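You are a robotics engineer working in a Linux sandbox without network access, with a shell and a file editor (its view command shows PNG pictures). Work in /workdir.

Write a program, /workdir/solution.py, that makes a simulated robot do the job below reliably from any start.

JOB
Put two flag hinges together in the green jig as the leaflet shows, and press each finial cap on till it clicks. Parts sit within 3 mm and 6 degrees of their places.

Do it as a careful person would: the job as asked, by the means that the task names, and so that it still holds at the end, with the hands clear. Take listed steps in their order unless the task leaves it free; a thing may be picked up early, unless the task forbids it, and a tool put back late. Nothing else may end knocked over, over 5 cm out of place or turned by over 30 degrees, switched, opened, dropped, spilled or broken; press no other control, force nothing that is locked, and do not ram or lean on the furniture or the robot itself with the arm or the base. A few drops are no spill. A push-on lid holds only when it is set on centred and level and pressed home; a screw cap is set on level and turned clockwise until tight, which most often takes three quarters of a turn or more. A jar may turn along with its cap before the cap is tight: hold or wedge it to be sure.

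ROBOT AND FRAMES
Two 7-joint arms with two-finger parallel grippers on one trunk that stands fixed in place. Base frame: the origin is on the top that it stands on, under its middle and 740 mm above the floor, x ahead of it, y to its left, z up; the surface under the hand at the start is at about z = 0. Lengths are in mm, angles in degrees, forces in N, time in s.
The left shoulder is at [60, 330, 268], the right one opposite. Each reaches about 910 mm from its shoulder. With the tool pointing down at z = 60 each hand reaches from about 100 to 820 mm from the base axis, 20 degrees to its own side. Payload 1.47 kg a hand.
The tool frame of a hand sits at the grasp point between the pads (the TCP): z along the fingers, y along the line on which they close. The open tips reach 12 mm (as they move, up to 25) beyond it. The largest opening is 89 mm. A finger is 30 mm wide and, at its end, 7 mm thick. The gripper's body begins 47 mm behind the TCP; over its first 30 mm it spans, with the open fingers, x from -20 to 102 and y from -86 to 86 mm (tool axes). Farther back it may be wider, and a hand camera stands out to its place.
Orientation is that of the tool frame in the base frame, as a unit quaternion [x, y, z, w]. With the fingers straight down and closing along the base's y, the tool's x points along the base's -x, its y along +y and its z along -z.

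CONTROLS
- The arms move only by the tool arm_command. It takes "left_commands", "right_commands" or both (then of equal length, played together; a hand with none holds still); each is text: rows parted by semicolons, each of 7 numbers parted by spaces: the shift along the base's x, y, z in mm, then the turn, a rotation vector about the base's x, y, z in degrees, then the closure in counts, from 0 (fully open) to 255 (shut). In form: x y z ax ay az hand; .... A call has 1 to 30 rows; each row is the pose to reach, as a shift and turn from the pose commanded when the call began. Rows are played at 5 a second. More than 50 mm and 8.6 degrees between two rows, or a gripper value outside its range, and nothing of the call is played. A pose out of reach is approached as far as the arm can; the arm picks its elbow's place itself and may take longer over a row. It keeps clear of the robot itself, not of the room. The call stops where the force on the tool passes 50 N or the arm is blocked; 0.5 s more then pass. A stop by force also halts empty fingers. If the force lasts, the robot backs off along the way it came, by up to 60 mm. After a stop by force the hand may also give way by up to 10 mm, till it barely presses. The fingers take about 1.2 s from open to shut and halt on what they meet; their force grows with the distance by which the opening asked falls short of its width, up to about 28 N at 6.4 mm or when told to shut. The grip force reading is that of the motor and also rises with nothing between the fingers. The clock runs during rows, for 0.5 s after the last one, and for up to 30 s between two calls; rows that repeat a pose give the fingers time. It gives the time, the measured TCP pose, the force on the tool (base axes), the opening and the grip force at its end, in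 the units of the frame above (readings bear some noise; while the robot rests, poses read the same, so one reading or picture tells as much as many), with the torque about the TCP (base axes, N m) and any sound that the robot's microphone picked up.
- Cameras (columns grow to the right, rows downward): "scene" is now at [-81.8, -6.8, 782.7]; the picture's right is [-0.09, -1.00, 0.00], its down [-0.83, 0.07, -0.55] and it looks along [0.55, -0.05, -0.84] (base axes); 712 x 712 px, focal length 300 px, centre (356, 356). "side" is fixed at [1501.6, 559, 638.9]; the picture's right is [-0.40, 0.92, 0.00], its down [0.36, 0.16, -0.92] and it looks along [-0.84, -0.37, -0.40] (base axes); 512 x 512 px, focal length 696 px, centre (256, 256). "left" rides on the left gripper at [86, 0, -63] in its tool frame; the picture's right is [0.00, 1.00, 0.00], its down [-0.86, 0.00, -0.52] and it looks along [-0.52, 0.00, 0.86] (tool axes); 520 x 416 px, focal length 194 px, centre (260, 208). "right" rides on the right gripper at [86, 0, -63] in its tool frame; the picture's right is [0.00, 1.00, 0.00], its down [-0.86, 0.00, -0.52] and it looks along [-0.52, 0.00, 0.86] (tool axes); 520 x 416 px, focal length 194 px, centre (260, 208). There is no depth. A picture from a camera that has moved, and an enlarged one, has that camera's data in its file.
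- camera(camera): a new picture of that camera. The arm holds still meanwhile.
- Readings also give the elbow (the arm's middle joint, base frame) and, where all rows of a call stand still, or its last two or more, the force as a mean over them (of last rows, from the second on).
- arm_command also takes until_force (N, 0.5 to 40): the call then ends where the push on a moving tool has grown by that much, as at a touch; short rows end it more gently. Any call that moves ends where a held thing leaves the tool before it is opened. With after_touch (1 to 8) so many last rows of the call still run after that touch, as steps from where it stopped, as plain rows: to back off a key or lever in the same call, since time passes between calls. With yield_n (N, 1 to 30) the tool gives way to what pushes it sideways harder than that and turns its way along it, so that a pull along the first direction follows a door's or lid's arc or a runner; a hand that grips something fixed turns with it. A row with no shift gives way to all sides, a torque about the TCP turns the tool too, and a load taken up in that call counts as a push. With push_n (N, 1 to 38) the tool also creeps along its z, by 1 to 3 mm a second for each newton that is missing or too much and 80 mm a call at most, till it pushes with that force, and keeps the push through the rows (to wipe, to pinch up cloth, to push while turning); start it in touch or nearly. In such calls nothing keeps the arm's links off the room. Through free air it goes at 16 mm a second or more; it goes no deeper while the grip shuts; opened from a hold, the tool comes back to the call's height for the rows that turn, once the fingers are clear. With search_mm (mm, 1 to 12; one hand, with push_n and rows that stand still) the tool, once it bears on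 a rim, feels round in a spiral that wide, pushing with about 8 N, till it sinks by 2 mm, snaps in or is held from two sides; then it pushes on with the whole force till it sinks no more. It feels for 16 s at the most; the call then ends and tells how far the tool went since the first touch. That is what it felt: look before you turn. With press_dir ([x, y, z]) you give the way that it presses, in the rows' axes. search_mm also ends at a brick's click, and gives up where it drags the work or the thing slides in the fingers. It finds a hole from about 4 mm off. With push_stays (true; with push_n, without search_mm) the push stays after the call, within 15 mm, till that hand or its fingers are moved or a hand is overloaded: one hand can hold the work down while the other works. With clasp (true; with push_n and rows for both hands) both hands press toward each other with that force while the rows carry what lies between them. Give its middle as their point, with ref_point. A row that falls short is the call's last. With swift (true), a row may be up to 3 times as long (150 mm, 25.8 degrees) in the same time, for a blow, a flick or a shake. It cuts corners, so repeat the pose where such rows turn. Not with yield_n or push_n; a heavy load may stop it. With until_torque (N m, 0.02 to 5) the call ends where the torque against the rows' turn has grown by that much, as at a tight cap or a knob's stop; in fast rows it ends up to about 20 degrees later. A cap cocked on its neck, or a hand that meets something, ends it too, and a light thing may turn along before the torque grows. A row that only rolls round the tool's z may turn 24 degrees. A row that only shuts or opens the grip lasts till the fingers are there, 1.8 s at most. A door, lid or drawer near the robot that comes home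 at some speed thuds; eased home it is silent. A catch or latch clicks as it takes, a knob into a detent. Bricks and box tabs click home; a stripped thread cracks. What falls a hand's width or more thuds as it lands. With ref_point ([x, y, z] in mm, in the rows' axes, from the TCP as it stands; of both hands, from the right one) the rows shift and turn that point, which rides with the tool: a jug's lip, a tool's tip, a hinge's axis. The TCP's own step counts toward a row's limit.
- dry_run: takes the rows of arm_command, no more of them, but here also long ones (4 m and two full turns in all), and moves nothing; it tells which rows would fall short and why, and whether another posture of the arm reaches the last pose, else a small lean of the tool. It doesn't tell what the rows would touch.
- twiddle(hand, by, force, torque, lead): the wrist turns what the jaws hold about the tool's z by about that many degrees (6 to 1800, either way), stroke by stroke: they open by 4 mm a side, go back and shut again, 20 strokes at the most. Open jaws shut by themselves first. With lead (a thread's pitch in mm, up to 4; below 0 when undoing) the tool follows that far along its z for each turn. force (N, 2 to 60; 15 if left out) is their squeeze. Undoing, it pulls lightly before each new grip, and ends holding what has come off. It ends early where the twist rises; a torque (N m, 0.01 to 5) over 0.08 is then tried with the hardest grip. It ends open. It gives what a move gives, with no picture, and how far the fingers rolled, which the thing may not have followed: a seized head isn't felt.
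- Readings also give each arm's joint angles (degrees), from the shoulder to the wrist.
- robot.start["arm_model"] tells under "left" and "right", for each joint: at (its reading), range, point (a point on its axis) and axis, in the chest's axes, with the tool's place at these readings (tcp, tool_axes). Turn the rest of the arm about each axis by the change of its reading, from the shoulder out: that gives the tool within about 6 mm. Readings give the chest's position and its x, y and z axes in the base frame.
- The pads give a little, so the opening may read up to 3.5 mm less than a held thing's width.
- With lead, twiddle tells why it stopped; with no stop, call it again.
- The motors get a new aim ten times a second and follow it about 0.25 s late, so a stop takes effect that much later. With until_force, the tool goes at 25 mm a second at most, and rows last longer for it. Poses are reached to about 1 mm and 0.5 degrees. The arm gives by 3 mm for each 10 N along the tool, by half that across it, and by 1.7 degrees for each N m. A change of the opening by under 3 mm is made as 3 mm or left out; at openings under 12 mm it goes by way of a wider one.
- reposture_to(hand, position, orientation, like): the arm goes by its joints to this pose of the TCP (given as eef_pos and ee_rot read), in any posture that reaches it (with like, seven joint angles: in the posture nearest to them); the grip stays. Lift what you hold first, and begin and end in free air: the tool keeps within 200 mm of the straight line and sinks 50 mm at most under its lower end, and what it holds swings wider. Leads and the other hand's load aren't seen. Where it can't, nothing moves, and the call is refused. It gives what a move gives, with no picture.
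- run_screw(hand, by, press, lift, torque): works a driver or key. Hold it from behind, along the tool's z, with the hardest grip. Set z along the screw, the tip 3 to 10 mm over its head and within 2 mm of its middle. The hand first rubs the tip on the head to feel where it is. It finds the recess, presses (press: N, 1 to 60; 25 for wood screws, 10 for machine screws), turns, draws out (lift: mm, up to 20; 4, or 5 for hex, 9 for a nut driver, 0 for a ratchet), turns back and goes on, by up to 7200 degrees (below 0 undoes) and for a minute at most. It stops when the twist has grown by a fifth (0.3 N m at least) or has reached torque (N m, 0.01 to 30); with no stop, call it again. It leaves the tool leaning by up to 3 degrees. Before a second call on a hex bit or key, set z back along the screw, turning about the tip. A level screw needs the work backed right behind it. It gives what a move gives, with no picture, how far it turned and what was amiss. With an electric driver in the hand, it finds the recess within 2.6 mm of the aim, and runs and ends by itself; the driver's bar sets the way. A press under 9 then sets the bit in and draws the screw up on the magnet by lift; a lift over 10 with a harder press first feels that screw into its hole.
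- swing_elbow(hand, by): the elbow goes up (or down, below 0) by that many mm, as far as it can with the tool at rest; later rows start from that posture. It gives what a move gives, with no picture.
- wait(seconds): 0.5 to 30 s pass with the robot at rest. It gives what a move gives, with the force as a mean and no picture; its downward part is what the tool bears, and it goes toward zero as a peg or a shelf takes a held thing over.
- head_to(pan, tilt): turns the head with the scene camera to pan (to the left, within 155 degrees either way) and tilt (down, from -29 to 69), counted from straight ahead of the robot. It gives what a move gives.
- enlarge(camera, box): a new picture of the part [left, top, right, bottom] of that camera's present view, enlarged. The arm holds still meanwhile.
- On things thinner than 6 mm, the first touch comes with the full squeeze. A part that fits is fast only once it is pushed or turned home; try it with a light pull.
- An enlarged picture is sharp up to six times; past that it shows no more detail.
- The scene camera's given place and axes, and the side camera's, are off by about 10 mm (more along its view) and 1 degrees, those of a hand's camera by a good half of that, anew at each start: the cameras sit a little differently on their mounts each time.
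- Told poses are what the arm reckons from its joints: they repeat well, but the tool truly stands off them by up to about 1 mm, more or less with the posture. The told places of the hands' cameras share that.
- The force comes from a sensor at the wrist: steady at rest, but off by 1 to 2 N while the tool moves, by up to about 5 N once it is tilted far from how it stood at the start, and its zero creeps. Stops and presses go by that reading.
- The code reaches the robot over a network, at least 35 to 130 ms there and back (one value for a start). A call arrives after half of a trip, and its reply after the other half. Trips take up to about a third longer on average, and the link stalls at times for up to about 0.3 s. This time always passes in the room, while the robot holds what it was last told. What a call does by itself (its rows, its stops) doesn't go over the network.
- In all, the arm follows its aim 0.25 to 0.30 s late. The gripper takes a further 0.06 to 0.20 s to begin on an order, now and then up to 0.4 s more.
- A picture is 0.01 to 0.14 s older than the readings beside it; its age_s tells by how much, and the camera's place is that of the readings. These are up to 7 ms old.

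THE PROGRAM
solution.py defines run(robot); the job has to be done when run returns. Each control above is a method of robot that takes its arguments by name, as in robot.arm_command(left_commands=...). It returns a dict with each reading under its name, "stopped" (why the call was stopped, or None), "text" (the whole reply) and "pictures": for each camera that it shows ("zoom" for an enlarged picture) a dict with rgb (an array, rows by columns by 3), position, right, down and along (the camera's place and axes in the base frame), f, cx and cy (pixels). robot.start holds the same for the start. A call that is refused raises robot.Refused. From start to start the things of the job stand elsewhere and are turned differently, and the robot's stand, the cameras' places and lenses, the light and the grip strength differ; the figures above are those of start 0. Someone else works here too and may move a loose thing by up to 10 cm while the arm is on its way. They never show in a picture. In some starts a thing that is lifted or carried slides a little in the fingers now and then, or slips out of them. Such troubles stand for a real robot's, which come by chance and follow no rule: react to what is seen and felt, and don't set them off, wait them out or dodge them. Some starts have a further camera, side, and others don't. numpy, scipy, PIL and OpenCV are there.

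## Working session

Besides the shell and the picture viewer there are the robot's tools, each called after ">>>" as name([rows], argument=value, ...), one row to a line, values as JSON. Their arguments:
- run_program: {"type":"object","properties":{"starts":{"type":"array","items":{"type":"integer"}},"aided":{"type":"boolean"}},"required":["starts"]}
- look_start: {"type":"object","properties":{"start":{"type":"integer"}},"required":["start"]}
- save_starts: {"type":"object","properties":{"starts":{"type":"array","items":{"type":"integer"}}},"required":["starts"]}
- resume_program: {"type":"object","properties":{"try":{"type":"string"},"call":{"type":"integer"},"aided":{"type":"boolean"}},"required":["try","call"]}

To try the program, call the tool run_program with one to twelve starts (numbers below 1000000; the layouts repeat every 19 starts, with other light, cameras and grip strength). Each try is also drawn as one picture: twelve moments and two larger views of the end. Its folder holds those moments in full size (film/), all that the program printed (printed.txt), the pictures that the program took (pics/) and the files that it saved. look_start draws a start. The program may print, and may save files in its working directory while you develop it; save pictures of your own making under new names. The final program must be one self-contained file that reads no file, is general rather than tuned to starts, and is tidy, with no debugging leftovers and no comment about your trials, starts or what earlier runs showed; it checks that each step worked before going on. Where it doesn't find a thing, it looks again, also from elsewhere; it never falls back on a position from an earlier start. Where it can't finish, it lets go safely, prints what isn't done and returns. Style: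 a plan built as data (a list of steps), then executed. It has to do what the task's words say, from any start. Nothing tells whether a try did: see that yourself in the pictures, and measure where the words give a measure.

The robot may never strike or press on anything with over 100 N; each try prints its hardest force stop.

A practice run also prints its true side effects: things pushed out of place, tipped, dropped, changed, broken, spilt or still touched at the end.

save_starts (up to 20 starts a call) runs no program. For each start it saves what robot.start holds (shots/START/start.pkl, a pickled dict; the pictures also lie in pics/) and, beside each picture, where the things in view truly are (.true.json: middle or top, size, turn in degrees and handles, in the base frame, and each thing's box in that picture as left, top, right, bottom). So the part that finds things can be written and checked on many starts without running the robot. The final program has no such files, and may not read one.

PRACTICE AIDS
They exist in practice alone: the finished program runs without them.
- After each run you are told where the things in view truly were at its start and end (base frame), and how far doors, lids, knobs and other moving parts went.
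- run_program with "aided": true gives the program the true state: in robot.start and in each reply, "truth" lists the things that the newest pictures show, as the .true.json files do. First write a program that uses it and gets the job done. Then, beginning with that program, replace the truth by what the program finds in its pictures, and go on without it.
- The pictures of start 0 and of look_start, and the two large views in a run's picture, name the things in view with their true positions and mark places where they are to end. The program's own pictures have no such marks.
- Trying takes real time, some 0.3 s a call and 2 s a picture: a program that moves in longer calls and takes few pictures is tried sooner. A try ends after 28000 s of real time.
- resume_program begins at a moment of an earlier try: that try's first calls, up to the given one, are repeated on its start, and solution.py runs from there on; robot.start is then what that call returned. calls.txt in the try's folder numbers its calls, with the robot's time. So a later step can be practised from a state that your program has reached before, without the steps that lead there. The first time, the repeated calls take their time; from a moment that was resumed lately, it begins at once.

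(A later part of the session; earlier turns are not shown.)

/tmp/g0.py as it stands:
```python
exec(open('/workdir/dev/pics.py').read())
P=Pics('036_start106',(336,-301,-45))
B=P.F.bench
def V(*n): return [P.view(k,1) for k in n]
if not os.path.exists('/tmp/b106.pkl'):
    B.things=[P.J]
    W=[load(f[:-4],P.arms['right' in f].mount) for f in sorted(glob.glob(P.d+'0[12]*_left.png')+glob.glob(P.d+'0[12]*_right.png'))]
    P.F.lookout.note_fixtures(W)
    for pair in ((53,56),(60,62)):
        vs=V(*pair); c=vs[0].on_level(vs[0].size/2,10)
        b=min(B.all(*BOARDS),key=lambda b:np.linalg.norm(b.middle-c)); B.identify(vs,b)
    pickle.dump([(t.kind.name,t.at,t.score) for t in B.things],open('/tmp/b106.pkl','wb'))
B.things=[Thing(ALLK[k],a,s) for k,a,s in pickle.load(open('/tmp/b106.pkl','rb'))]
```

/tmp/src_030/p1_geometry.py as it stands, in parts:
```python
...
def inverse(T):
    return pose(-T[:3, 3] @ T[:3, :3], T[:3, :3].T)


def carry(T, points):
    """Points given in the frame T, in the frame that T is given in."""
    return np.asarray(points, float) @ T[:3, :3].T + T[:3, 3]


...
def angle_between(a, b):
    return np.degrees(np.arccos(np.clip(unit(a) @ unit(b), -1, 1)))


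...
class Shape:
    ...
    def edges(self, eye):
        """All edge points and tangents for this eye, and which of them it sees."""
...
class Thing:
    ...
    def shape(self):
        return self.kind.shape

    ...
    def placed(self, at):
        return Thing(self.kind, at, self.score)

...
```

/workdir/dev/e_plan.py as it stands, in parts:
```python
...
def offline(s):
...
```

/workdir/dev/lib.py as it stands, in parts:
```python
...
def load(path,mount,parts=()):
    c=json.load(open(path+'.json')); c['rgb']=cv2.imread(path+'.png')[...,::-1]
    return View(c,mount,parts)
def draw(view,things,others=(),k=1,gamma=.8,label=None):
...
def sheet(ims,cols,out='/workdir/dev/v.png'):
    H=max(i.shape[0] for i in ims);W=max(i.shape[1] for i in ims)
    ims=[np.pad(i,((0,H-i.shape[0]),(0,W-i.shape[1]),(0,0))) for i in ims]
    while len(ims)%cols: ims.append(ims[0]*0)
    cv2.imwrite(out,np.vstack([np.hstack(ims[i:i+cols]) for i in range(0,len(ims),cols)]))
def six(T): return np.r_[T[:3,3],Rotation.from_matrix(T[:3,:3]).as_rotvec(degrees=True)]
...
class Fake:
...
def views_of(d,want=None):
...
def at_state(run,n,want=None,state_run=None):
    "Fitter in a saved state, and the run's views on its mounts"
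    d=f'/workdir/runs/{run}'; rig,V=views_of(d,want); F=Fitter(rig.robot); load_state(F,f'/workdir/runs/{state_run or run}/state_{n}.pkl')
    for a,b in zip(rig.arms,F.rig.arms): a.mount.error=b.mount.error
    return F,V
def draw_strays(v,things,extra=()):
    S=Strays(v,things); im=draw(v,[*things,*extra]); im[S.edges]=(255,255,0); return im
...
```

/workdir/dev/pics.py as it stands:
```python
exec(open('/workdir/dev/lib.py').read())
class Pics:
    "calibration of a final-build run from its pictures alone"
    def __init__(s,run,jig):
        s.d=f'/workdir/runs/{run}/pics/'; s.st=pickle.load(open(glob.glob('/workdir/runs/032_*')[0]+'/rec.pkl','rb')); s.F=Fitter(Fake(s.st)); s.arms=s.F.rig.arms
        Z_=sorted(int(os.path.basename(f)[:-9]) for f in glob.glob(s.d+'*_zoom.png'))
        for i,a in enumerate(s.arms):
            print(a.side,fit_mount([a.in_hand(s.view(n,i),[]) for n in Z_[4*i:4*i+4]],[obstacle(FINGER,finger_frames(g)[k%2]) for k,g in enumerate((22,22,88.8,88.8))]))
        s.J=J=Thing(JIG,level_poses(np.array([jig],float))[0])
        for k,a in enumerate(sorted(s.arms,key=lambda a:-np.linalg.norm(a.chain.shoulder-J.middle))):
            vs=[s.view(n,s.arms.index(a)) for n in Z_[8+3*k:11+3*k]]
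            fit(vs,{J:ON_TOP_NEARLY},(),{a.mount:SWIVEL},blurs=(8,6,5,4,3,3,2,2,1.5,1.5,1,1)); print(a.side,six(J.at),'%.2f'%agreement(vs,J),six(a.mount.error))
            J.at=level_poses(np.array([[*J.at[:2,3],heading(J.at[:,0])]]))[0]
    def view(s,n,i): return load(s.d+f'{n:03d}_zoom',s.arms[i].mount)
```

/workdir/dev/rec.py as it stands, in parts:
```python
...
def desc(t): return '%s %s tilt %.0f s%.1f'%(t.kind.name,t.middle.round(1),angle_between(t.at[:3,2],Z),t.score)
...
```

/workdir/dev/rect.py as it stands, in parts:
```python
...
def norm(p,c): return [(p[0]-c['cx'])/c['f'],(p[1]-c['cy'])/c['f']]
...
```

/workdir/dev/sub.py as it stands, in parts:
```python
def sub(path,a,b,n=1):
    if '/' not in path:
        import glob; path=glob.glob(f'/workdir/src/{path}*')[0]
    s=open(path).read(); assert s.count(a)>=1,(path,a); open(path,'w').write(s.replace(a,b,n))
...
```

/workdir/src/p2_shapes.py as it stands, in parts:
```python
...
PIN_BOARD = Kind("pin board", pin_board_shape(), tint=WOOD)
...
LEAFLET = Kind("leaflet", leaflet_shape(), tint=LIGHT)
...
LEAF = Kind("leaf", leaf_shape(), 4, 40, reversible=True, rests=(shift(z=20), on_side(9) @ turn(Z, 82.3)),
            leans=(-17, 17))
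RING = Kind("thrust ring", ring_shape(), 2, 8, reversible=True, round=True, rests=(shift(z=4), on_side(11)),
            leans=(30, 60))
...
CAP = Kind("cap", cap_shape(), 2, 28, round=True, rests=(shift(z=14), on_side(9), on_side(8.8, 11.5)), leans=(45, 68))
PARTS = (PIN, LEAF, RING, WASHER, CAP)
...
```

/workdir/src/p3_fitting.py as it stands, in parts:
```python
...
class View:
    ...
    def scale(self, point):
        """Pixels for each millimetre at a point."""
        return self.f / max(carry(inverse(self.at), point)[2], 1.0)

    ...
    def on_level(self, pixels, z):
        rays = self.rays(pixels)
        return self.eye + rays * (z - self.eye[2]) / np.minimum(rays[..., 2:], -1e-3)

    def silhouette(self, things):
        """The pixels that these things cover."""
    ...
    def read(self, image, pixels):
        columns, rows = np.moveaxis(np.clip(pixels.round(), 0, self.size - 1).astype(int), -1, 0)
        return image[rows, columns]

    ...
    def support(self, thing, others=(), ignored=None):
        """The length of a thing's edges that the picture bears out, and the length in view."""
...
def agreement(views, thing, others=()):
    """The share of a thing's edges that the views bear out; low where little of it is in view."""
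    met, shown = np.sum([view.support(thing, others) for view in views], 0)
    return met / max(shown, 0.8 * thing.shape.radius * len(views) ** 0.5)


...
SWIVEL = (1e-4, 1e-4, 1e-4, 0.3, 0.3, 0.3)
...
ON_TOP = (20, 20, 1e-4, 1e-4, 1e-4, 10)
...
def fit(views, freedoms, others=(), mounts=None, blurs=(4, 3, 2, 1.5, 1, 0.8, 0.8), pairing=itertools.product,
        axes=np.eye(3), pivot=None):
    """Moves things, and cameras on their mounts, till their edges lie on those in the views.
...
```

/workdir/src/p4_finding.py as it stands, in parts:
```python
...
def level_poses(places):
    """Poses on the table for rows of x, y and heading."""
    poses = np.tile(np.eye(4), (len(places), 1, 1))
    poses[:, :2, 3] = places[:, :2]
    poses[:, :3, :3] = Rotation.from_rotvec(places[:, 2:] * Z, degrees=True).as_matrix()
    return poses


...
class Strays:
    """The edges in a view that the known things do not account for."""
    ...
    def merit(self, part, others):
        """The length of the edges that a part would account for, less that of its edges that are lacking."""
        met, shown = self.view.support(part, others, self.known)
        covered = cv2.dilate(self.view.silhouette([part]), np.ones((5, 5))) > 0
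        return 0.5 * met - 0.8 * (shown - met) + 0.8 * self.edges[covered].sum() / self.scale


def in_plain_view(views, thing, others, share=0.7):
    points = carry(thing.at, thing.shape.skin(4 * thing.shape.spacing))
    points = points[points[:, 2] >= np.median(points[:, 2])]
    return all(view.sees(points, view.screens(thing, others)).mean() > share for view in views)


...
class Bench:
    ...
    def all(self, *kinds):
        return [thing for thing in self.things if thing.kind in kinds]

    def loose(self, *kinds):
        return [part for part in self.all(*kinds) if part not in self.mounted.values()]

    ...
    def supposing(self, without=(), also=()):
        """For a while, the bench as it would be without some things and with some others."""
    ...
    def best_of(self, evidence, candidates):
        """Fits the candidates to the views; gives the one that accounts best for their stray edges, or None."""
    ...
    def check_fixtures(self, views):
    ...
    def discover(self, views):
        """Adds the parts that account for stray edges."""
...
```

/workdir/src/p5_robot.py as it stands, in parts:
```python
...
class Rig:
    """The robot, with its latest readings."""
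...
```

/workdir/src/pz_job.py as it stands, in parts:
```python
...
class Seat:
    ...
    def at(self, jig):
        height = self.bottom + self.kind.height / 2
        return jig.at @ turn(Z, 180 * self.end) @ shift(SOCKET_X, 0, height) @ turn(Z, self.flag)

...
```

```bash
cd /workdir; export OMP_NUM_THREADS=1; cat > /tmp/g3.py <<'E'
exec(open('/tmp/g0.py').read())
Z_=sorted(int(os.path.basename(f)[:-9]) for f in glob.glob(P.d+'*_zoom.png'))
out=[]
for n in Z_:
    if 468<n<530 or n>1085:
        v=P.view(n,1); c=v.on_level(v.size/2,10)
        out.append('%d:(%d,%d)r%d'%(n,c[0],c[1],v.size[1]/2/v.scale(c)))
print(' '.join(out))
exec(open('/workdir/dev/e_plan.py').read().split("if __name__")[0])
for s in range(19):
    F=offline(s); J=F.bench.jig
    Q=np.array([carry(inverse(J.at),t.middle) for t in F.bench.all(*PARTS)]); L=carry(inverse(J.at),F.bench.all(LEAFLET)[0].middle)
    Q=Q*np.sign(L[1]); o=carry(inverse(J.at),np.zeros(3))*np.sign(L[1])
    print(s,Q.min(0)[:2].round(),Q.max(0)[:2].round(),np.hypot(*Q[:,:2].T).max().round(),'leaflet',(L*np.sign(L[1]))[:2].round(),'robot',o[:2].round(),sorted(round(float(t.score),1) for t in F.bench.all(*PARTS) if t.score)[:4])
E
time timeout 560 python3 /tmp/g3.py
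```

```text
left 0.8915536993952099
right 0.86070574016536
left [ 336.61 -300.55   -1.6    -0.01   -0.11  -45.04] 0.83 [ -0.23  -1.73 -15.03  -0.58   0.33   0.23]
right [ 335.8  -301.44    1.64   -0.08   -0.25  -44.97] 0.76 [-0.6  -2.31  2.06 -0.9   0.16  0.14]
469:(-322,-202)r123 471:(-324,-204)r122 474:(849,-870)r130 476:(847,-874)r130 479:(425,-471)r86 481:(418,-466)r95 488:(167,-286)r192 493:(165,-286)r193 494:(283,-254)r40 503:(257,-262)r88 506:(471,-499)r86 509:(463,-497)r93 515:(280,-349)r178 520:(277,-349)r180 521:(381,-349)r42 1086:(697,-952)r125 1088:(1020,-647)r123 1090:(1019,-644)r123 1092:(986,-683)r125 1094:(987,-682)r125 1097:(926,-799)r130 1099:(923,-806)r130 1101:(950,-714)r124 1103:(951,-715)r124 1105:(914,-753)r123 1107:(915,-750)r123 1109:(696,-954)r123 1111:(697,-951)r123 1113:(1020,-647)r128 1115:(1018,-647)r128 1117:(1049,-602)r128 1119:(1050,-605)r129 1121:(986,-682)r123 1123:(985,-683)r123 1125:(963,-705)r122 1127:(963,-702)r122 1129:(908,-818)r129 1131:(909,-814)r130 1133:(913,-753)r125 1135:(913,-752)r124 1138:(858,-867)r130 1140:(859,-862)r130 1142:(695,-954)r124 1144:(696,-953)r123 1146:(676,-1037)r123 1148:(677,-1035)r123 1150:(1015,-651)r122 1152:(1016,-648)r122 1154:(1047,-603)r128 1156:(1047,-605)r128 1158:(1031,-702)r132 1160:(1033,-695)r132 1162:(947,-701)r122 1164:(948,-698)r123 1166:(983,-678)r122 1168:(983,-681)r123 1170:(913,-755)r124 1172:(913,-754)r124 1174:(852,-796)r127 1176:(852,-799)r127 1179:(839,-899)r130 1181:(842,-894)r129 1183:(698,-953)r123 1185:(699,-950)r122 1187:(668,-1041)r123 1189:(668,-1039)r123 1191:(1047,-602)r126 1193:(1048,-604)r126 1195:(1018,-651)r123 1197:(1019,-650)r123 1199:(1059,-648)r137 1201:(1064,-635)r137 1203:(979,-685)r125 1205:(979,-685)r124 1207:(946,-722)r125 1209:(945,-721)r125 1211:(912,-754)r123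 1213:(913,-752)r123 1215:(854,-792)r122 1217:(855,-788)r122
0 [-266. -144.] [363. 141.] 378.0 leaflet [-87. 289.] robot [501.  25.] [6.6, 7.5, 8.2, 8.8]
1 [-412. -142.] [363. 117.] 413.0 leaflet [ 93. 227.] robot [-451.  173.] [5.6, 6.4, 7.4, 7.9]
2 [-419. -128.] [369. 121.] 423.0 leaflet [ 72. 283.] robot [ 299. -275.] [7.7, 8.2, 8.8, 9.6]
3 [-399. -125.] [428.  86.] 436.0 leaflet [-91. 278.] robot [451. -23.] [6.6, 7.2, 8.1, 8.5]
4 [-330. -178.] [364.  98.] 380.0 leaflet [ 96. 282.] robot [-299. -275.] [6.9, 8.5, 8.6, 10.2]
5 [-416. -137.] [378. 108.] 438.0 leaflet [-81. 252.] robot [-451.  -25.] [5.3, 6.3, 7.3, 7.6]
6 [-315. -149.] [402. 118.] 403.0 leaflet [ 88. 288.] robot [-400.  -76.] [6.3, 6.6, 8.3, 8.6]
7 [-336. -143.] [419.  78.] 426.0 leaflet [123. 206.] robot [-450.  -24.] [6.5, 6.5, 7.9, 8.0]
8 [-327. -114.] [382. 126.] 383.0 leaflet [-124.  278.] robot [499.  24.] [6.7, 7.4, 8.5, 9.3]
9 [-388. -182.] [365. 139.] 424.0 leaflet [ 46. 267.] robot [451. -26.] [8.8, 9.3, 10.6, 10.9]
10 [-432. -239.] [351. 119.] 432.0 leaflet [  2. 281.] robot [ 301. -274.] [6.7, 7.5, 8.6, 8.9]
11 [-377. -104.] [359. 117.] 390.0 leaflet [ 71. 257.] robot [-449.  -25.] [7.1, 8.1, 8.2, 9.3]
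12 [-407. -126.] [356. 138.] 408.0 leaflet [-54. 272.] robot [450. -24.] [4.2, 7.0, 7.3, 7.9]
13 [-406. -123.] [400. 127.] 415.0 leaflet [-16. 282.] robot [ 248. -225.] [6.7, 6.7, 7.7, 8.3]
14 [-422. -168.] [378. 102.] 422.0 leaflet [ 37. 264.] robot [ 299. -275.] [7.9, 8.0, 8.2, 8.7]
15 [-388. -190.] [407. 115.] 415.0 leaflet [-22. 290.] robot [450. -74.] [6.6, 7.3, 9.6, 11.3]
16 [-365. -124.] [342. 135.] 374.0 leaflet [ 32. 303.] robot [451. -24.] [5.3, 8.9, 9.0, 11.3]
17 [-425. -137.] [379. 167.] 430.0 leaflet [119. 276.] robot [-450.  173.] [6.8, 7.0, 7.0, 7.9]
18 [-412. -121.] [358.  98.] 416.0 leaflet [ 50. 283.] robot [ 251. -225.] [8.0, 8.5, 8.5, 8.9]
real	0m4.196s
user	0m3.227s
sys	0m0.377s
```

```bash
cd /workdir; export OMP_NUM_THREADS=1; cat > /tmp/g4.py <<'E'
exec(open('/tmp/g0.py').read())
fx=list(B.things); ims=[]; keep=[]
B.missing=lambda kinds: []
for pair in ((403,418),(395,417),(419,432),(273,275),(1088,1090),(1101,1103),(1109,1111),(469,471)):
    B.things=list(fx); t0=time.time(); vs=V(*pair); B.discover(vs)
    new=B.all(*PARTS); print(pair,[desc(t) for t in new],'%.0fs'%(time.time()-t0),flush=True)
    keep.append((pair,[(t.kind.name,t.at,t.score) for t in new]))
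    ims.append(cv2.resize(draw_strays(vs[0],fx,new),None,fx=.7,fy=.7,interpolation=cv2.INTER_AREA))
pickle.dump(keep,open('/tmp/false106.pkl','wb'))
sheet(ims,3)
E
time timeout 570 python3 /tmp/g4.py
```

```text
left 0.8915536993952099
right 0.86070574016536
left [ 336.61 -300.55   -1.6    -0.01   -0.11  -45.04] 0.83 [ -0.23  -1.73 -15.03  -0.58   0.33   0.23]
right [ 335.8  -301.44    1.64   -0.08   -0.25  -44.97] 0.76 [-0.6  -2.31  2.06 -0.9   0.16  0.14]
(403, 418) ['leaf [1071.6 -588.8    5.8] tilt 90 s4.6', 'leaf [ 907.5 -788.6   20. ] tilt 0 s6.4', 'leaf [1048.7 -646.8   20. ] tilt 0 s9.0', 'leaf [ 970.6 -692.6    5.8] tilt 90 s6.8', 'cap [ 942.1 -752.3   19.5] tilt 48 s3.3', 'leaf [1006.8 -658.1    5.8] tilt 90 s6.2'] 23s
(395, 417) ['leaf [ 876.2 -785.7    5.8] tilt 90 s5.1', 'leaf [ 991.  -671.1    5.8] tilt 90 s3.8', 'cap [ 937.8 -688.3    8.6] tilt 101 s4.9', 'leaf [ 864.  -848.4   20. ] tilt 0 s7.2', 'cap [ 977.5 -715.2    8.7] tilt 90 s4.4', 'leaf [ 972.  -692.6    5.8] tilt 90 s3.2'] 22s
(419, 432) ['leaf [ 689.6 -980.     5.8] tilt 90 s4.8', 'cap [  679.7 -1032.7     8.7] tilt 90 s4.7'] 18s
(273, 275) ['leaf [-294.3 -215.8    5.8] tilt 90 s4.1', 'cap [12.9 41.4 14.9] tilt 55 s3.2', 'leaf [-360.8 -179.9    5.8] tilt 90 s4.0'] 11s
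(1088, 1090) ['leaf [ 989.3 -676.6    8.3] tilt 89 s6.1', 'leaf [1048.4 -640.2   29.3] tilt 19 s5.9', 'leaf [1020.2 -624.6   15.7] tilt 63 s6.4', 'leaf [ 990.5 -746.5    5.8] tilt 90 s3.4'] 16s
(1101, 1103) ['leaf [1005.7 -660.9   12.1] tilt 83 s7.5', 'leaf [ 975.5 -688.3   10.2] tilt 84 s6.9', 'cap [ 946.1 -775.    15. ] tilt 54 s3.5', 'leaf [ 936.1 -730.9   10.7] tilt 87 s4.8', 'leaf [ 938.  -785.7   20. ] tilt 0 s3.2'] 18s
(1109, 1111) ['cap [  692.9 -1022.3     8.7] tilt 90 s4.3', 'leaf [ 695.9 -953.5    8.3] tilt 66 s4.4'] 16s
(469, 471) ['cap [-347.2 -195.     8.7] tilt 90 s4.9', 'cap [-338.9 -282.6    8.7] tilt 90 s4.6', 'leaf [-314.4 -231.5    5.8] tilt 90 s3.7'] 11s
real	2m18.105s
user	2m16.722s
sys	0m0.420s
```

View /workdir/dev/v.png

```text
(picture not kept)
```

```bash
cd /workdir; export OMP_NUM_THREADS=1; ls -d runs/03[0-2]_* | tr '\n' ' '; cat > /tmp/g5.py <<'E'
exec(open('/tmp/g0.py').read())
def terms(evidence,part,near):
    T=[]
    for s in evidence:
        met,shown=s.view.support(part,near,s.known); covered=cv2.dilate(s.view.silhouette([part]),np.ones((5,5)))>0
        T.append((met,shown,s.edges[covered].sum()/s.scale))
    return np.array(T)/part.shape.radius
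R=[]
fx=list(B.things)
for pair,L in pickle.load(open('/tmp/false106.pkl','rb')):
    vs=V(*pair); th=list(fx)
    for k,a,s in L:
        t=Thing(ALLK[k],a,s); R.append((0,'106',k,s,terms([Strays(v,th) for v in vs],t,th))); th.append(t)
for d in sorted(glob.glob('/workdir/runs/03[0-2]_*')):
    run=os.path.basename(d)
    S=sorted(int(x.split('_')[-1][:-4]) for x in glob.glob(d+'/state_*'))
    S=[n for n in S if pickle.load(open(f'{d}/state_{n}.pkl','rb'))['extra'] in (2,3)]
    if not S: continue
    F,W=at_state(run,S[0],set(range(40,S[0]+1))); b=F.bench
    W=[v for v in W.values() if v.arm and not v.whole]
    C=[v.on_level(v.size/2,10) for v in W]; pairs=[]; used=set()
    for i in range(len(W)):
        for j in range(i+1,len(W)):
            if i not in used and j not in used and np.linalg.norm(C[i]-C[j])<20: pairs.append([W[i],W[j]]); used|={i,j}
    for p in b.loose(LEAF,RING,CAP):
        for vs in [vs for vs in pairs if in_plain_view(vs,p,b.things,.7)][:3]:
            with b.supposing(without=[p]):
                ev=[Strays(v,b.things) for v in vs]; q=b.best_of(ev,[p.placed(p.at)])
                if q: R.append((1,run,p.kind.name,q.score,terms(ev,q,b.things)))
    pickle.dump(R,open('/tmp/terms.pkl','wb')); print(run,len(R),end='; ',flush=True)
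E
time timeout 570 python3 /tmp/g5.py
```

```text
runs/030_start63 runs/030_start69 runs/030_start70 runs/030_start72 runs/030_start74 runs/030_start75 runs/031_start75 runs/031_start78 runs/031_start79 runs/031_start81 runs/031_start83 runs/031_start85 runs/032_start80 runs/032_start84 runs/032_start85 runs/032_start86 runs/032_start87 runs/032_start94 left 0.8915536993952099
right 0.86070574016536
left [ 336.61 -300.55   -1.6    -0.01   -0.11  -45.04] 0.83 [ -0.23  -1.73 -15.03  -0.58   0.33   0.23]
right [ 335.8  -301.44    1.64   -0.08   -0.25  -44.97] 0.76 [-0.6  -2.31  2.06 -0.9   0.16  0.14]
030_start63 51; 030_start69 75; 030_start70 96; 030_start72 117; 030_start74 136; 030_start75 154; 031_start75 170; 031_start78 191; 031_start79 211; 031_start81 233; 031_start83 247; 031_start85 257; 032_start80 278; 032_start84 297; 032_start85 307; 032_start86 322; 032_start87 344; 032_start94 360; 
real	1m46.374s
user	1m43.646s
sys	0m1.916s
```

```bash
cd /workdir; cat > /tmp/g6.py <<'E'
import pickle,numpy as np
np.set_printoptions(precision=2,suppress=True,linewidth=200)
R=pickle.load(open('/tmp/terms.pkl','rb'))
def old(T): m,s,c=T.T; return np.mean(.5*m-.8*(s-m)+.8*c)
def new(T,k): m,s,c=T.T; return np.mean(.5*m-.8*(s-m)+.8*np.minimum(c,k*m))
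for kind in ('leaf','cap','thrust ring'):
  for tr in (0,1):
    L=[r for r in R if r[0]==tr and r[2]==kind and r[3]>3.2]
    if not L: continue
    q=[0,2,5,25,50] if tr else [50,75,90,100]
    f=lambda g: np.percentile([g(r) for r in L],q)
    print(kind,tr,len(L),'score',f(lambda r:r[3]),'agree',f(lambda r:r[4][:,0].sum()/r[4][:,1].sum()),'cov/met',np.percentile([r[4][:,2].sum()/r[4][:,0].sum() for r in L],[5,50,95]))
    for k in (1,1.5,2): print('      k',k,f(lambda r:new(r[4],k)*r[3]/old(r[4])))
E
python3 /tmp/g6.py
```

```text
leaf 0 22 score [4.95 6.41 7.21 8.98] agree [0.21 0.23 0.26 0.37] cov/met [ 4.46  6.58 14.82]
      k 1 [-3.52 -2.93 -2.09 -0.13]
      k 1.5 [-2.71 -2.07 -1.13  0.45]
      k 2 [-1.78 -1.29 -0.29  1.03]
leaf 1 149 score [3.69 4.37 5.36 6.93 8.1 ] agree [0.4  0.48 0.53 0.63 0.68] cov/met [1.06 1.4  2.18]
      k 1 [0.44 2.2  3.08 4.9  6.2 ]
      k 1.5 [2.15 3.66 4.63 6.45 7.55]
      k 2 [3.16 4.2  5.1  6.69 7.99]
cap 0 9 score [4.44 4.65 4.9  4.95] agree [0.26 0.32 0.33 0.37] cov/met [2.88 5.5  7.86]
      k 1 [-1.71 -0.96 -0.72 -0.11]
      k 1.5 [-1.05 -0.06  0.26  0.81]
      k 2 [-0.39  0.75  1.3   1.73]
cap 1 95 score [3.86 5.21 5.45 7.45 9.21] agree [0.46 0.51 0.53 0.59 0.65] cov/met [1.72 2.31 2.91]
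      k 1 [1.07 1.68 2.08 3.33 4.18]
      k 1.5 [2.26 2.84 3.28 4.94 6.11]
      k 2 [3.45 3.82 4.15 6.24 7.56]
thrust ring 1 82 score [3.51 4.06 5.32 8.07 9.77] agree [0.38 0.54 0.59 0.67 0.73] cov/met [0.54 0.72 1.03]
      k 1 [-0.17  3.41  5.21  7.87  9.77]
      k 1.5 [1.42 3.9  5.21 8.07 9.77]
      k 2 [2.15 3.9  5.21 8.07 9.77]
```

```bash
cd /workdir; export OMP_NUM_THREADS=1; cat dev/sub.py; python3 - <<'E'
import sys; sys.path.insert(0,'dev')
from sub import *
sub('p4','''        """The length of the edges that a part would account for, less that of its edges that are lacking."""
''','''        """The length of the edges that a part would account for, less that of its edges that are lacking.

        Edges that it merely covers count only as far as its own are seen: the grain of a dark patch is no part.
        """
''')
sub('p4','0.8 * self.edges[covered].sum() / self.scale','0.8 * min(self.edges[covered].sum() / self.scale, 2.5 * met)')
E
cat > /tmp/g7.py <<'E'
exec(open('/tmp/g0.py').read())
top=B.all(PIN_BOARD)[0]; a0=level_poses(np.array([[533,-498.5,-45]]))[0]; ims=[]
for pair in ((53,56),(73,76),(66,79),(67,80),(96,98),(108,111),(162,181),(214,217),(313,316),(350,352)):
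    views=V(*pair); top.at=a0; g0=agreement(views,top,B.things); B.check_fixtures(views)
    print(pair,six(top.at)[[0,1,5]],'%.2f %.2f'%(g0,agreement(views,top,B.things)),[('%.0f'%angle_between(v.eye-top.middle,Z),'%.2f'%v.scale(top.middle)) for v in views])
    if pair in((53,56),(73,76)): ims+=[draw(v,[top]) for v in views]
sheet(ims,2)
E
python3 /tmp/g7.py; sed -n 1,163p src/p2_shapes.py | grep -n -i "board\|NESTS" 
```

```text
def sub(path,a,b,n=1):
    if '/' not in path:
        import glob; path=glob.glob(f'/workdir/src/{path}*')[0]
    s=open(path).read(); assert s.count(a)>=1,(path,a); open(path,'w').write(s.replace(a,b,n))
def cut(path,a,b,new):
    import glob; path=glob.glob(f'/workdir/src/{path}*')[0]
    s=open(path).read(); i=s.index(a); j=s.index(b,i+1) if b else len(s); open(path,'w').write(s[:i]+new+s[j:])
left 0.8915536993952099
right 0.86070574016536
left [ 336.61 -300.55   -1.6    -0.01   -0.11  -45.04] 0.83 [ -0.23  -1.73 -15.03  -0.58   0.33   0.23]
right [ 335.8  -301.44    1.64   -0.08   -0.25  -44.97] 0.76 [-0.6  -2.31  2.06 -0.9   0.16  0.14]
(53, 56) [ 532.42 -496.91  -44.72] 0.25 0.66 [('0', '1.30'), ('34', '1.29')]
(73, 76) [ 532.07 -506.37  -45.06] 0.10 0.69 [('58', '0.74'), ('68', '0.64')]
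(66, 79) [ 533.98 -499.65  -45.01] 0.42 0.68 [('31', '1.12'), ('9', '1.26')]
(67, 80) [ 533.  -498.5  -45. ] 0.41 0.41 [('31', '1.25'), ('9', '1.26')]
(96, 98) [ 530.62 -502.55  -45.1 ] 0.26 0.89 [('51', '0.82'), ('51', '0.82')]
(108, 111) [ 531.58 -497.18  -44.51] 0.22 0.55 [('16', '1.07'), ('38', '1.04')]
(162, 181) [ 533.47 -498.81  -44.94] 0.67 0.75 [('29', '1.34'), ('16', '1.34')]
(214, 217) [ 533.23 -500.21  -44.97] 0.33 0.72 [('16', '1.10'), ('43', '1.03')]
(313, 316) [ 531.45 -497.98  -45.18] 0.35 0.50 [('9', '1.26'), ('40', '1.15')]
(350, 352) [ 530.04 -498.88  -44.97] 0.31 0.47 [('16', '1.04'), ('27', '1.19')]
25:def pin_board_shape():
35:def leaf_board_shape():
134:PIN_BOARD = Kind("pin board", pin_board_shape(), tint=WOOD)
135:LEAF_BOARD = Kind("leaf board", leaf_board_shape(), tint=WOOD)
136:BOARDS = (PIN_BOARD, LEAF_BOARD)
137:TOPS = (JIG, *BOARDS)
161:NESTS = {(PIN_BOARD, PIN): [(x, y, z + PIN.height / 2) for x, y, z in PIN_HOLES],
162:         (PIN_BOARD, WASHER): [(x, y, z + WASHER.height / 2) for x, y, z in WASHER_PEGS],
```

View /workdir/dev/v.png

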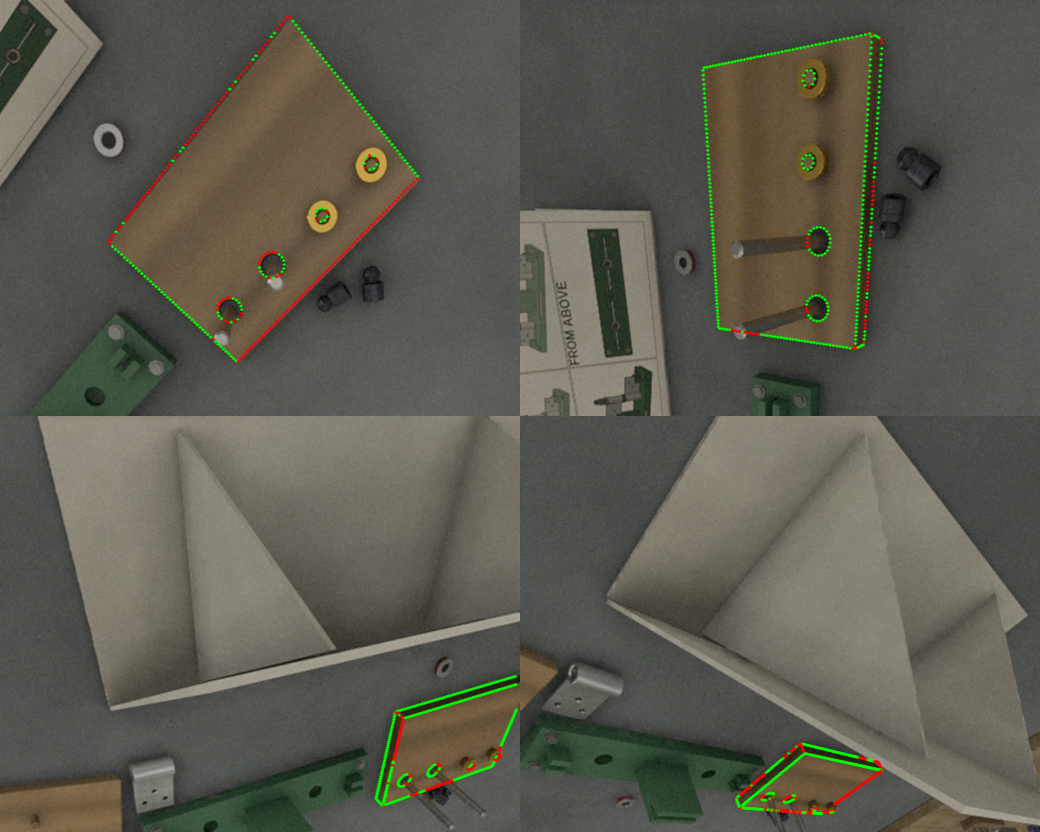

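>>> save_starts(starts=[105,106])

```text
shots/105: start.pkl, pics/000_scene.true.json, pics/000_right.true.json, pics/000_left.true.json, pics/000_side.true.json
shots/106: start.pkl, pics/000_scene.true.json, pics/000_right.true.json, pics/000_left.true.json, pics/000_side.true.json
```

```bash
cd /workdir; export OMP_NUM_THREADS=1; cat > /tmp/g8.py <<'E'
exec(open('/workdir/dev/lib.py').read())
for s in (0,1,2,105,106):
    R=Rig(Fake(pickle.load(open(f'/workdir/shots/{s}/start.pkl','rb')))); print(s,[six(a.camera) for a in R.arms])
R=Rig(Fake(pickle.load(open(glob.glob('/workdir/runs/032_*')[0]+'/rec.pkl','rb')))); print([six(a.camera) for a in R.arms])
E
python3 /tmp/g8.py; sed -n 95,186p src/p5_robot.py
```

```text
0 [array([ 85.6 ,   0.2 , -62.8 , -24.37, -24.37,  87.62]), array([ 86.  ,  -0.3 , -63.  , -24.33, -24.39,  87.62])]
1 [array([ 85.5 ,  -0.2 , -62.3 , -24.41, -24.4 ,  87.64]), array([ 86.23,  -0.4 , -62.92, -24.42, -24.31,  87.73])]
2 [array([ 86.8 ,  -0.4 , -62.4 , -24.41, -24.38,  87.55]), array([ 85.9 ,   0.2 , -63.3 , -24.36, -24.38,  87.6 ])]
105 [array([ 86.7 ,   0.37, -62.1 , -24.35, -24.4 ,  87.69]), array([ 85.9 ,   0.57, -62.7 , -24.4 , -24.41,  87.66])]
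106 [array([ 84.58,   0.11, -61.07, -24.42, -24.32,  87.64]), array([ 86.03,  -0.65, -63.23, -24.38, -24.51,  87.65])]
[array([ 86.  ,  -0.8 , -62.2 , -24.4 , -24.27,  87.53]), array([ 86.87,   0.03, -62.97, -24.39, -24.18,  87.47])]
        return np.array([
            shoulder + 70 * across[1], shoulder + 70 * across[1] + 120 * up, shoulder + 160 * up, shoulder + 270 * up,
            elbow + 15 * across[3], elbow - 75 * across[3], wrist + 260 * fore - 70 * across[3], wrist + 235 * fore,
            wrist + 110 * fore, wrist + 65 * fore + 38 * across[5], wrist + 38 * across[5], wrist - 22 * across[5],
            tool[:, :3, 3] + 250 * back, tool[:, :3, 3] + 170 * back])


class Arm:
    """One arm with its gripper and camera."""

    def __init__(self, rig, side):
        self.rig, self.side = rig, side
        self.chain = Chain(rig.robot.start, side)
        self.first_picture = rig.robot.start["pictures"][side]
        self.camera = inverse(self.at) @ View(self.first_picture, Mount()).told
        self.mount = Mount(carry(inverse(self.camera), 8 * Z))
        self.aim, self.closure = self.at, 0     # what it was last told
        self.load, self.grip = None, None       # the part in its fingers, in the tool frame, and how it took it

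    def reading(self, name):
        return np.array(self.rig.readings[f"{self.side}_{name}"], float)

    @property
    def at(self):
        return pose(self.reading("eef_pos"), Rotation.from_quat(self.reading("ee_rot")).as_matrix())

    @property
    def joints(self):
        return self.reading("joint angles")

    @property
    def gap(self):
        return float(self.reading("finger_gap"))

    def spans(self, width):
        return max(width - 4.5, 1.4) < self.gap < width + 2.5

    def holds(self):
        return self.load is not None and self.gap > max(1.4, 0.4 * self.grip.pinch.width)

    def body(self):
        """The arm as it stands, from the shoulder out to the fingers."""
        spine = self.chain.spine(self.joints[None])[:, 0]
        links = Shape(1).tube(66, -100, 56, at=pose(self.chain.shoulder))
        for a, b in zip(spine, spine[1:]):
            beyond = 0.6 * LINK_RADIUS * unit(b - a)
            links.rod(a - beyond, b + beyond, LINK_RADIUS)
        return [obstacle(links), obstacle(gripper_shape(round(self.gap)), self.at),
                *(obstacle(FINGER, self.at @ at) for at in finger_frames(self.gap))]

    def note_aim(self, target, strayed):
        there = distance(self.at, target) < 2.5 and np.linalg.norm(rotation_vector(self.at, target)) < 1.5
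        self.aim = target if there and not strayed else self.at

    def play(self, poses, **options):
        """Moves through the poses; tells why it stopped early, if it did."""
        for first in range(0, len(poses), 30):
            some = poses[first:first + 30]
            rows = [(*(p[:3, 3] - self.aim[:3, 3]), *rotation_vector(self.aim, p)) for p in some]
            text = "; ".join(" ".join(f"{v:.2f}" for v in row) + f" {self.closure}" for row in rows)
            stopped = self.rig.call("arm_command", **{f"{self.side}_commands": text}, **options)
            self.note_aim(some[-1], stopped or "push_n" in options)
            if stopped:
                return stopped
        return None

    def line(self, target, step=25.0, **options):
        """Moves straight to a pose, by step mm a row."""
        return self.play(between(self.aim, target, step), **options)

    def bear_on(self, step):
        """Shifts the aim of a hand that leans on something, and so stands off its aim."""
        aim = pose(step) @ self.aim
        stopped = self.play([aim])
        self.aim = self.at if stopped else aim
        return stopped

    def set_gap(self, gap):
        self.closure = int(np.clip(round(255 * (1 - gap / WIDEST)), 0, 255))
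        return self.play([self.aim])

    def swing(self, joints, target):
        """Goes by the joints to a pose."""
        stopped = self.rig.call("reposture_to", hand=self.side, position=target[:3, 3].tolist(), like=joints.tolist(),
                                orientation=Rotation.from_matrix(target[:3, :3]).as_quat().tolist())
        self.note_aim(target, stopped)
        return stopped

    def whole_view(self):
        """The camera as it stands now, to tell what it would see."""
        return View(seen_from(self.first_picture, self.at @ self.camera), self.mount, self.rig.bodies())
```

```bash
cd /workdir; export OMP_NUM_THREADS=1; python3 - <<'E'
import sys; sys.path.insert(0,'dev')
from sub import *
sub('/workdir/dev/pics.py',"open(glob.glob('/workdir/runs/032_*')[0]+'/rec.pkl','rb')","open('/workdir/shots/%s/start.pkl'%run.split('start')[1],'rb')")
E
cat > /tmp/g8.py <<'E'
exec(open('/workdir/dev/lib.py').read())
for run in ('032_start80','032_start84'):
    rig,V=views_of('/workdir/runs/'+run,set(range(200)))
    for a in rig.arms:
        D=np.array([six(inverse(a.camera)@inverse(v.tool)@v.told) for v in V.values() if v.arm is a]); print(six(a.camera)[:3],D.mean(0),D.std(0))
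E
python3 /tmp/g8.py; python3 /tmp/g7.py
```

```text
[ 86.2  -0.5 -62.2] [ 0.26  0.21 -0.04  0.04 -0.01 -0.03] [0.36 0.31 0.23 0.04 0.06 0.05]
[ 86.8   0.2 -63.2] [-0.4   0.59  0.38  0.04  0.04 -0.04] [0.32 0.43 0.26 0.07 0.06 0.06]
[ 86.   -0.8 -62.2] [ 1.22 -0.21 -0.24 -0.13 -0.07 -0.05] [0.51 0.34 0.36 0.08 0.07 0.06]
[ 86.87   0.03 -62.97] [-0.3   0.24  0.07 -0.12 -0.1   0.01] [0.37 0.41 0.24 0.06 0.09 0.04]
left 0.8912052714631624
right 0.8648507768881194
left [ 336.44 -300.4    -1.56   -0.01   -0.06  -44.83] 0.82 [ -1.49  -2.86 -16.57  -0.8    0.55   0.13]
right [ 336.03 -301.22    1.2    -0.17   -0.21  -44.8 ] 0.74 [ 0.59 -3.76  2.05 -1.03  0.12 -0.08]
(53, 56) [ 532.42 -497.35  -44.51] 0.40 0.70 [('0', '1.30'), ('34', '1.29')]
(73, 76) [ 532.6  -506.07  -44.88] 0.09 0.63 [('58', '0.74'), ('68', '0.65')]
(66, 79) [ 534.45 -498.78  -44.72] 0.27 0.48 [('31', '1.12'), ('9', '1.26')]
(67, 80) [ 533.  -498.5  -45. ] 0.26 0.26 [('31', '1.25'), ('9', '1.26')]
(96, 98) [ 531.19 -502.85  -44.93] 0.16 0.87 [('51', '0.82'), ('51', '0.82')]
(108, 111) [ 531.44 -497.71  -44.38] 0.36 0.60 [('16', '1.07'), ('38', '1.04')]
(162, 181) [ 533.7  -498.28  -44.78] 0.59 0.68 [('28', '1.34'), ('16', '1.34')]
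(214, 217) [ 533.85 -500.08  -44.83] 0.39 0.70 [('16', '1.10'), ('43', '1.03')]
(313, 316) [ 531.36 -497.86  -44.99] 0.36 0.46 [('9', '1.26'), ('40', '1.15')]
(350, 352) [ 530.11 -499.53  -45.02] 0.24 0.48 [('17', '1.04'), ('27', '1.19')]
```

```bash
cd /workdir; export OMP_NUM_THREADS=1; cat > /tmp/g8.py <<'E'
exec(open('/workdir/dev/lib.py').read())
A=[]
for f in glob.glob('/workdir/shots/*/start.pkl'):
    R=Rig(Fake(pickle.load(open(f,'rb')))); A+=[six(a.camera) for a in R.arms]
A=np.array(A); print(len(A),A.mean(0),A.std(0))
for d in sorted(glob.glob('/workdir/runs/032_*')):
    rig,V=views_of(d,set(range(0,900,2)))
    for a in rig.arms:
        D=np.array([six(inverse(v.tool)@v.told) for v in V.values() if v.arm is a]); print(d[-2:],six(a.camera)[:3],D[:2,:3].ravel(),len(D),D.mean(0)[:3],D.std(0)[:3])
E
python3 /tmp/g8.py; grep -n "def seen_from" -A6 src/*.py; sed -n 204,225p src/p5_robot.py
```

```text
84 [ 86.15   0.02 -62.65 -24.39 -24.41  87.58] [0.66 0.44 0.92 0.06 0.06 0.06]
80 [ 86.2  -0.5 -62.2] [ 85.8  -0.5 -62.3  85.8  -0.5 -62.4] 13 [ 86.14  -0.29 -62.35] [0.38 0.46 0.15]
80 [ 86.8   0.2 -63.2] [ 86.8   -0.17 -63.2   86.8   -0.17 -63.3 ] 57 [ 86.14  -0.16 -63.09] [0.46 0.35 0.26]
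84 [ 86.   -0.8 -62.2] [ 85.9  -0.6 -62.1  85.9  -0.6 -62.1] 46 [ 86.2    0.23 -62.27] [0.4  0.59 0.34]
84 [ 86.87   0.03 -62.97] [ 87.    -0.27 -63.    87.    -0.3  -62.8 ] 15 [ 86.21  -0.35 -63.18] [0.51 0.37 0.27]
85 [ 86.4   -0.37 -62.1 ] [ 86.4   -0.47 -62.3   86.4   -0.37 -62.3 ] 38 [ 86.78  -0.19 -62.22] [0.44 0.44 0.35]
85 [ 86.9   -0.37 -63.1 ] [ 86.8   -0.27 -63.1   86.8   -0.27 -63.1 ] 25 [ 86.09  -0.01 -63.04] [0.38 0.56 0.36]
86 [ 85.9   0.7 -62.1] [ 86.05   0.68 -62.55  86.05   0.68 -62.55] 28 [ 86.18  -0.25 -62.4 ] [0.55 0.49 0.29]
86 [ 85.3   -0.23 -63.  ] [ 85.83  -0.4  -62.93  85.73  -0.6  -62.93] 41 [ 86.13   0.2  -63.25] [0.45 0.51 0.43]
87 [ 86.43  -0.6  -61.83] [ 86.08  -0.63 -62.08  86.18  -0.53 -62.08] 33 [ 86.26   0.07 -62.3 ] [0.4  0.53 0.38]
87 [ 87.    0.4 -63. ] [ 86.7   0.4 -63.2  86.7   0.4 -63.2] 53 [ 86.31  -0.33 -63.04] [0.49 0.41 0.31]
94 [ 86.9   0.2 -62.2] [ 86.82   0.4  -62.23  86.82   0.4  -62.23] 63 [ 86.1    0.07 -62.39] [0.55 0.47 0.36]
94 [ 86.03   0.25 -63.03] [ 85.93   0.16 -63.33  85.93   0.06 -63.33] 128 [ 86.19  -0.17 -63.2 ] [0.44 0.48 0.28]
src/p5_robot.py:18:def seen_from(picture, at):
src/p5_robot.py-19-    return {**picture, "position": at[:3, 3], "right": at[:3, 0], "along": at[:3, 2]}
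src/p5_robot.py-20-
src/p5_robot.py-21-
src/p5_robot.py-22-class Chain:
src/p5_robot.py-23-    """The kinematics of one arm, for many postures at a time."""
src/p5_robot.py-24-
class Rig:
    """The robot, with its latest readings."""

    def __init__(self, robot):
        self.robot = robot
        self.readings = dict(robot.start)
        self.clicks = 0         # how many it has heard
        self.arms = [Arm(self, "left"), Arm(self, "right")]

    def call(self, control, **arguments):
        try:
            self.readings.update(getattr(self.robot, control)(**arguments))
        except self.robot.Refused:
            return REFUSED
        self.clicks += bool(re.search("heard:.*(snap|click)", self.readings["text"]))
        return self.readings["stopped"]

    def other(self, arm):
        return self.arms[arm is self.arms[0]]

    def bodies(self):
        return [*TRUNK, *self.arms[0].body(), *self.arms[1].body()]
```

```bash
cd /workdir; export OMP_NUM_THREADS=1; cat > /tmp/g8.py <<'E'
exec(open('/workdir/dev/lib.py').read())
for f in sorted(glob.glob('/workdir/shots/*/start.pkl')):
    st=pickle.load(open(f,'rb')); R=Rig(Fake(st))
    for a in R.arms:
        if np.linalg.norm(a.camera[:3,3]-[86,0,-62.7])>1.5: print(f.split('/')[-2],a.side,six(a.camera),st['pictures'][a.side].get('age_s'),a.at[:3,3])
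for d in sorted(glob.glob('/workdir/runs/0[23]*/rec.pkl')):
    try: st=pickle.load(open(d,'rb')); R=Rig(Fake(st))
    except Exception: continue
    for i,a in enumerate(R.arms):
        if np.linalg.norm(a.camera[:3,3]-[86,0,-62.7])>1.5 and not st.get('first'):
            rig,V=views_of(d[:-8],set(range(0,100))); a=rig.arms[i]
            D=np.array([six(inverse(v.tool)@v.told) for v in V.values() if v.arm is a]); print(d.split('/')[-2],a.side,six(a.camera)[:3],D[0,:3],len(D),D.mean(0)[:3],D.std(0)[:3])
E
python3 /tmp/g8.py
```

```text
106 left [ 84.58   0.11 -61.07 -24.42 -24.32  87.64] 0.037 [316.5 -51.6 376.2]
11 left [ 87.52   0.55 -61.73 -24.54 -24.47  87.57] 0.11 [385.3 -71.  311. ]
30 left [ 87.4   -0.63 -61.7  -24.34 -24.46  87.46] 0.039 [389.2 -49.5 323.7]
37 left [ 82.41  -0.5  -55.34 -24.4  -24.43  87.63] 0.031 [352.3 363.6 356.9]
027_start11 left [ 87.52   0.55 -61.73] [ 87.6    0.45 -61.9 ] 13 [ 86.99   0.1  -61.95] [0.72 0.66 0.32]
```

```bash
cd /workdir; export OMP_NUM_THREADS=1; cat > /tmp/g9.py <<'E'
exec(open('/tmp/g0.py').read())
top=B.all(PIN_BOARD)[0]; top.at=level_poses(np.array([[533,-498.5,-45]]))[0]; J=B.jig; J.at=P.J.at
N=(53,56,65,69,66,79,67,80,108,111,162,181,214,217,313,316,350,352,161,164,167,169,171,174,176,178,302,305,96,98,73,76)
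views=V(*N); m=P.arms[1].mount; e0=m.error
for free in (SWIVEL,(5,5,5,1,1,1)):
    m.error=e0
    fit(views,{J:ON_TOP,top:ON_TOP},B.things,{m:free},blurs=(8,6,5,4,3,3,2,2,1.5,1.5,1,1))
    d=P.arms[1].camera@m.error@inverse(P.arms[1].camera@e0)
    print(six(d),six(J.at),six(top.at),'%.2f %.2f'%(agreement(views,J,B.things),agreement(views,top,B.things)))
    print(' '.join('%d:%.2f'%(n,sum(v.support(t,B.things)[0] for t in (J,top))/max(1,sum(v.support(t,B.things)[1] for t in (J,top)))) for n,v in zip(N,views)))
E
python3 /tmp/g9.py
```

```text
left 0.8912052714631624
right 0.8648507768881194
left [ 336.44 -300.4    -1.56   -0.01   -0.06  -44.83] 0.82 [ -1.49  -2.86 -16.57  -0.8    0.55   0.13]
right [ 336.03 -301.22    1.2    -0.17   -0.21  -44.8 ] 0.74 [ 0.59 -3.76  2.05 -1.03  0.12 -0.08]
[-0.03  0.03  0.    0.23  0.23  0.19] [ 335.01 -299.38    0.     -0.     -0.    -44.89] [ 532.97 -497.28    0.      0.      0.    -44.95] 0.52 0.58
53:0.89 56:0.29 65:0.80 69:0.73 66:0.81 79:0.85 67:0.86 80:0.79 108:0.78 111:0.29 162:0.57 181:0.69 214:0.75 217:0.37 313:0.83 316:0.29 350:0.75 352:0.27 161:0.46 164:0.21 167:0.70 169:0.44 171:0.62 174:0.72 176:0.69 178:0.68 302:0.38 305:0.21 96:0.43 98:0.45 73:0.31 76:0.24
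[-2.81 -0.84  1.23  0.09  0.59  0.16] [ 334.8  -299.89    0.      0.     -0.    -44.91] [ 532.8  -497.3     0.      0.      0.    -44.97] 0.56 0.61
53:0.85 56:0.24 65:0.76 69:0.64 66:0.67 79:0.85 67:0.65 80:0.80 108:0.84 111:0.29 162:0.70 181:0.74 214:0.56 217:0.28 313:0.83 316:0.32 350:0.76 352:0.29 161:0.70 164:0.27 167:0.64 169:0.51 171:0.66 174:0.63 176:0.67 178:0.50 302:0.61 305:0.16 96:0.73 98:0.76 73:0.65 76:0.47
```

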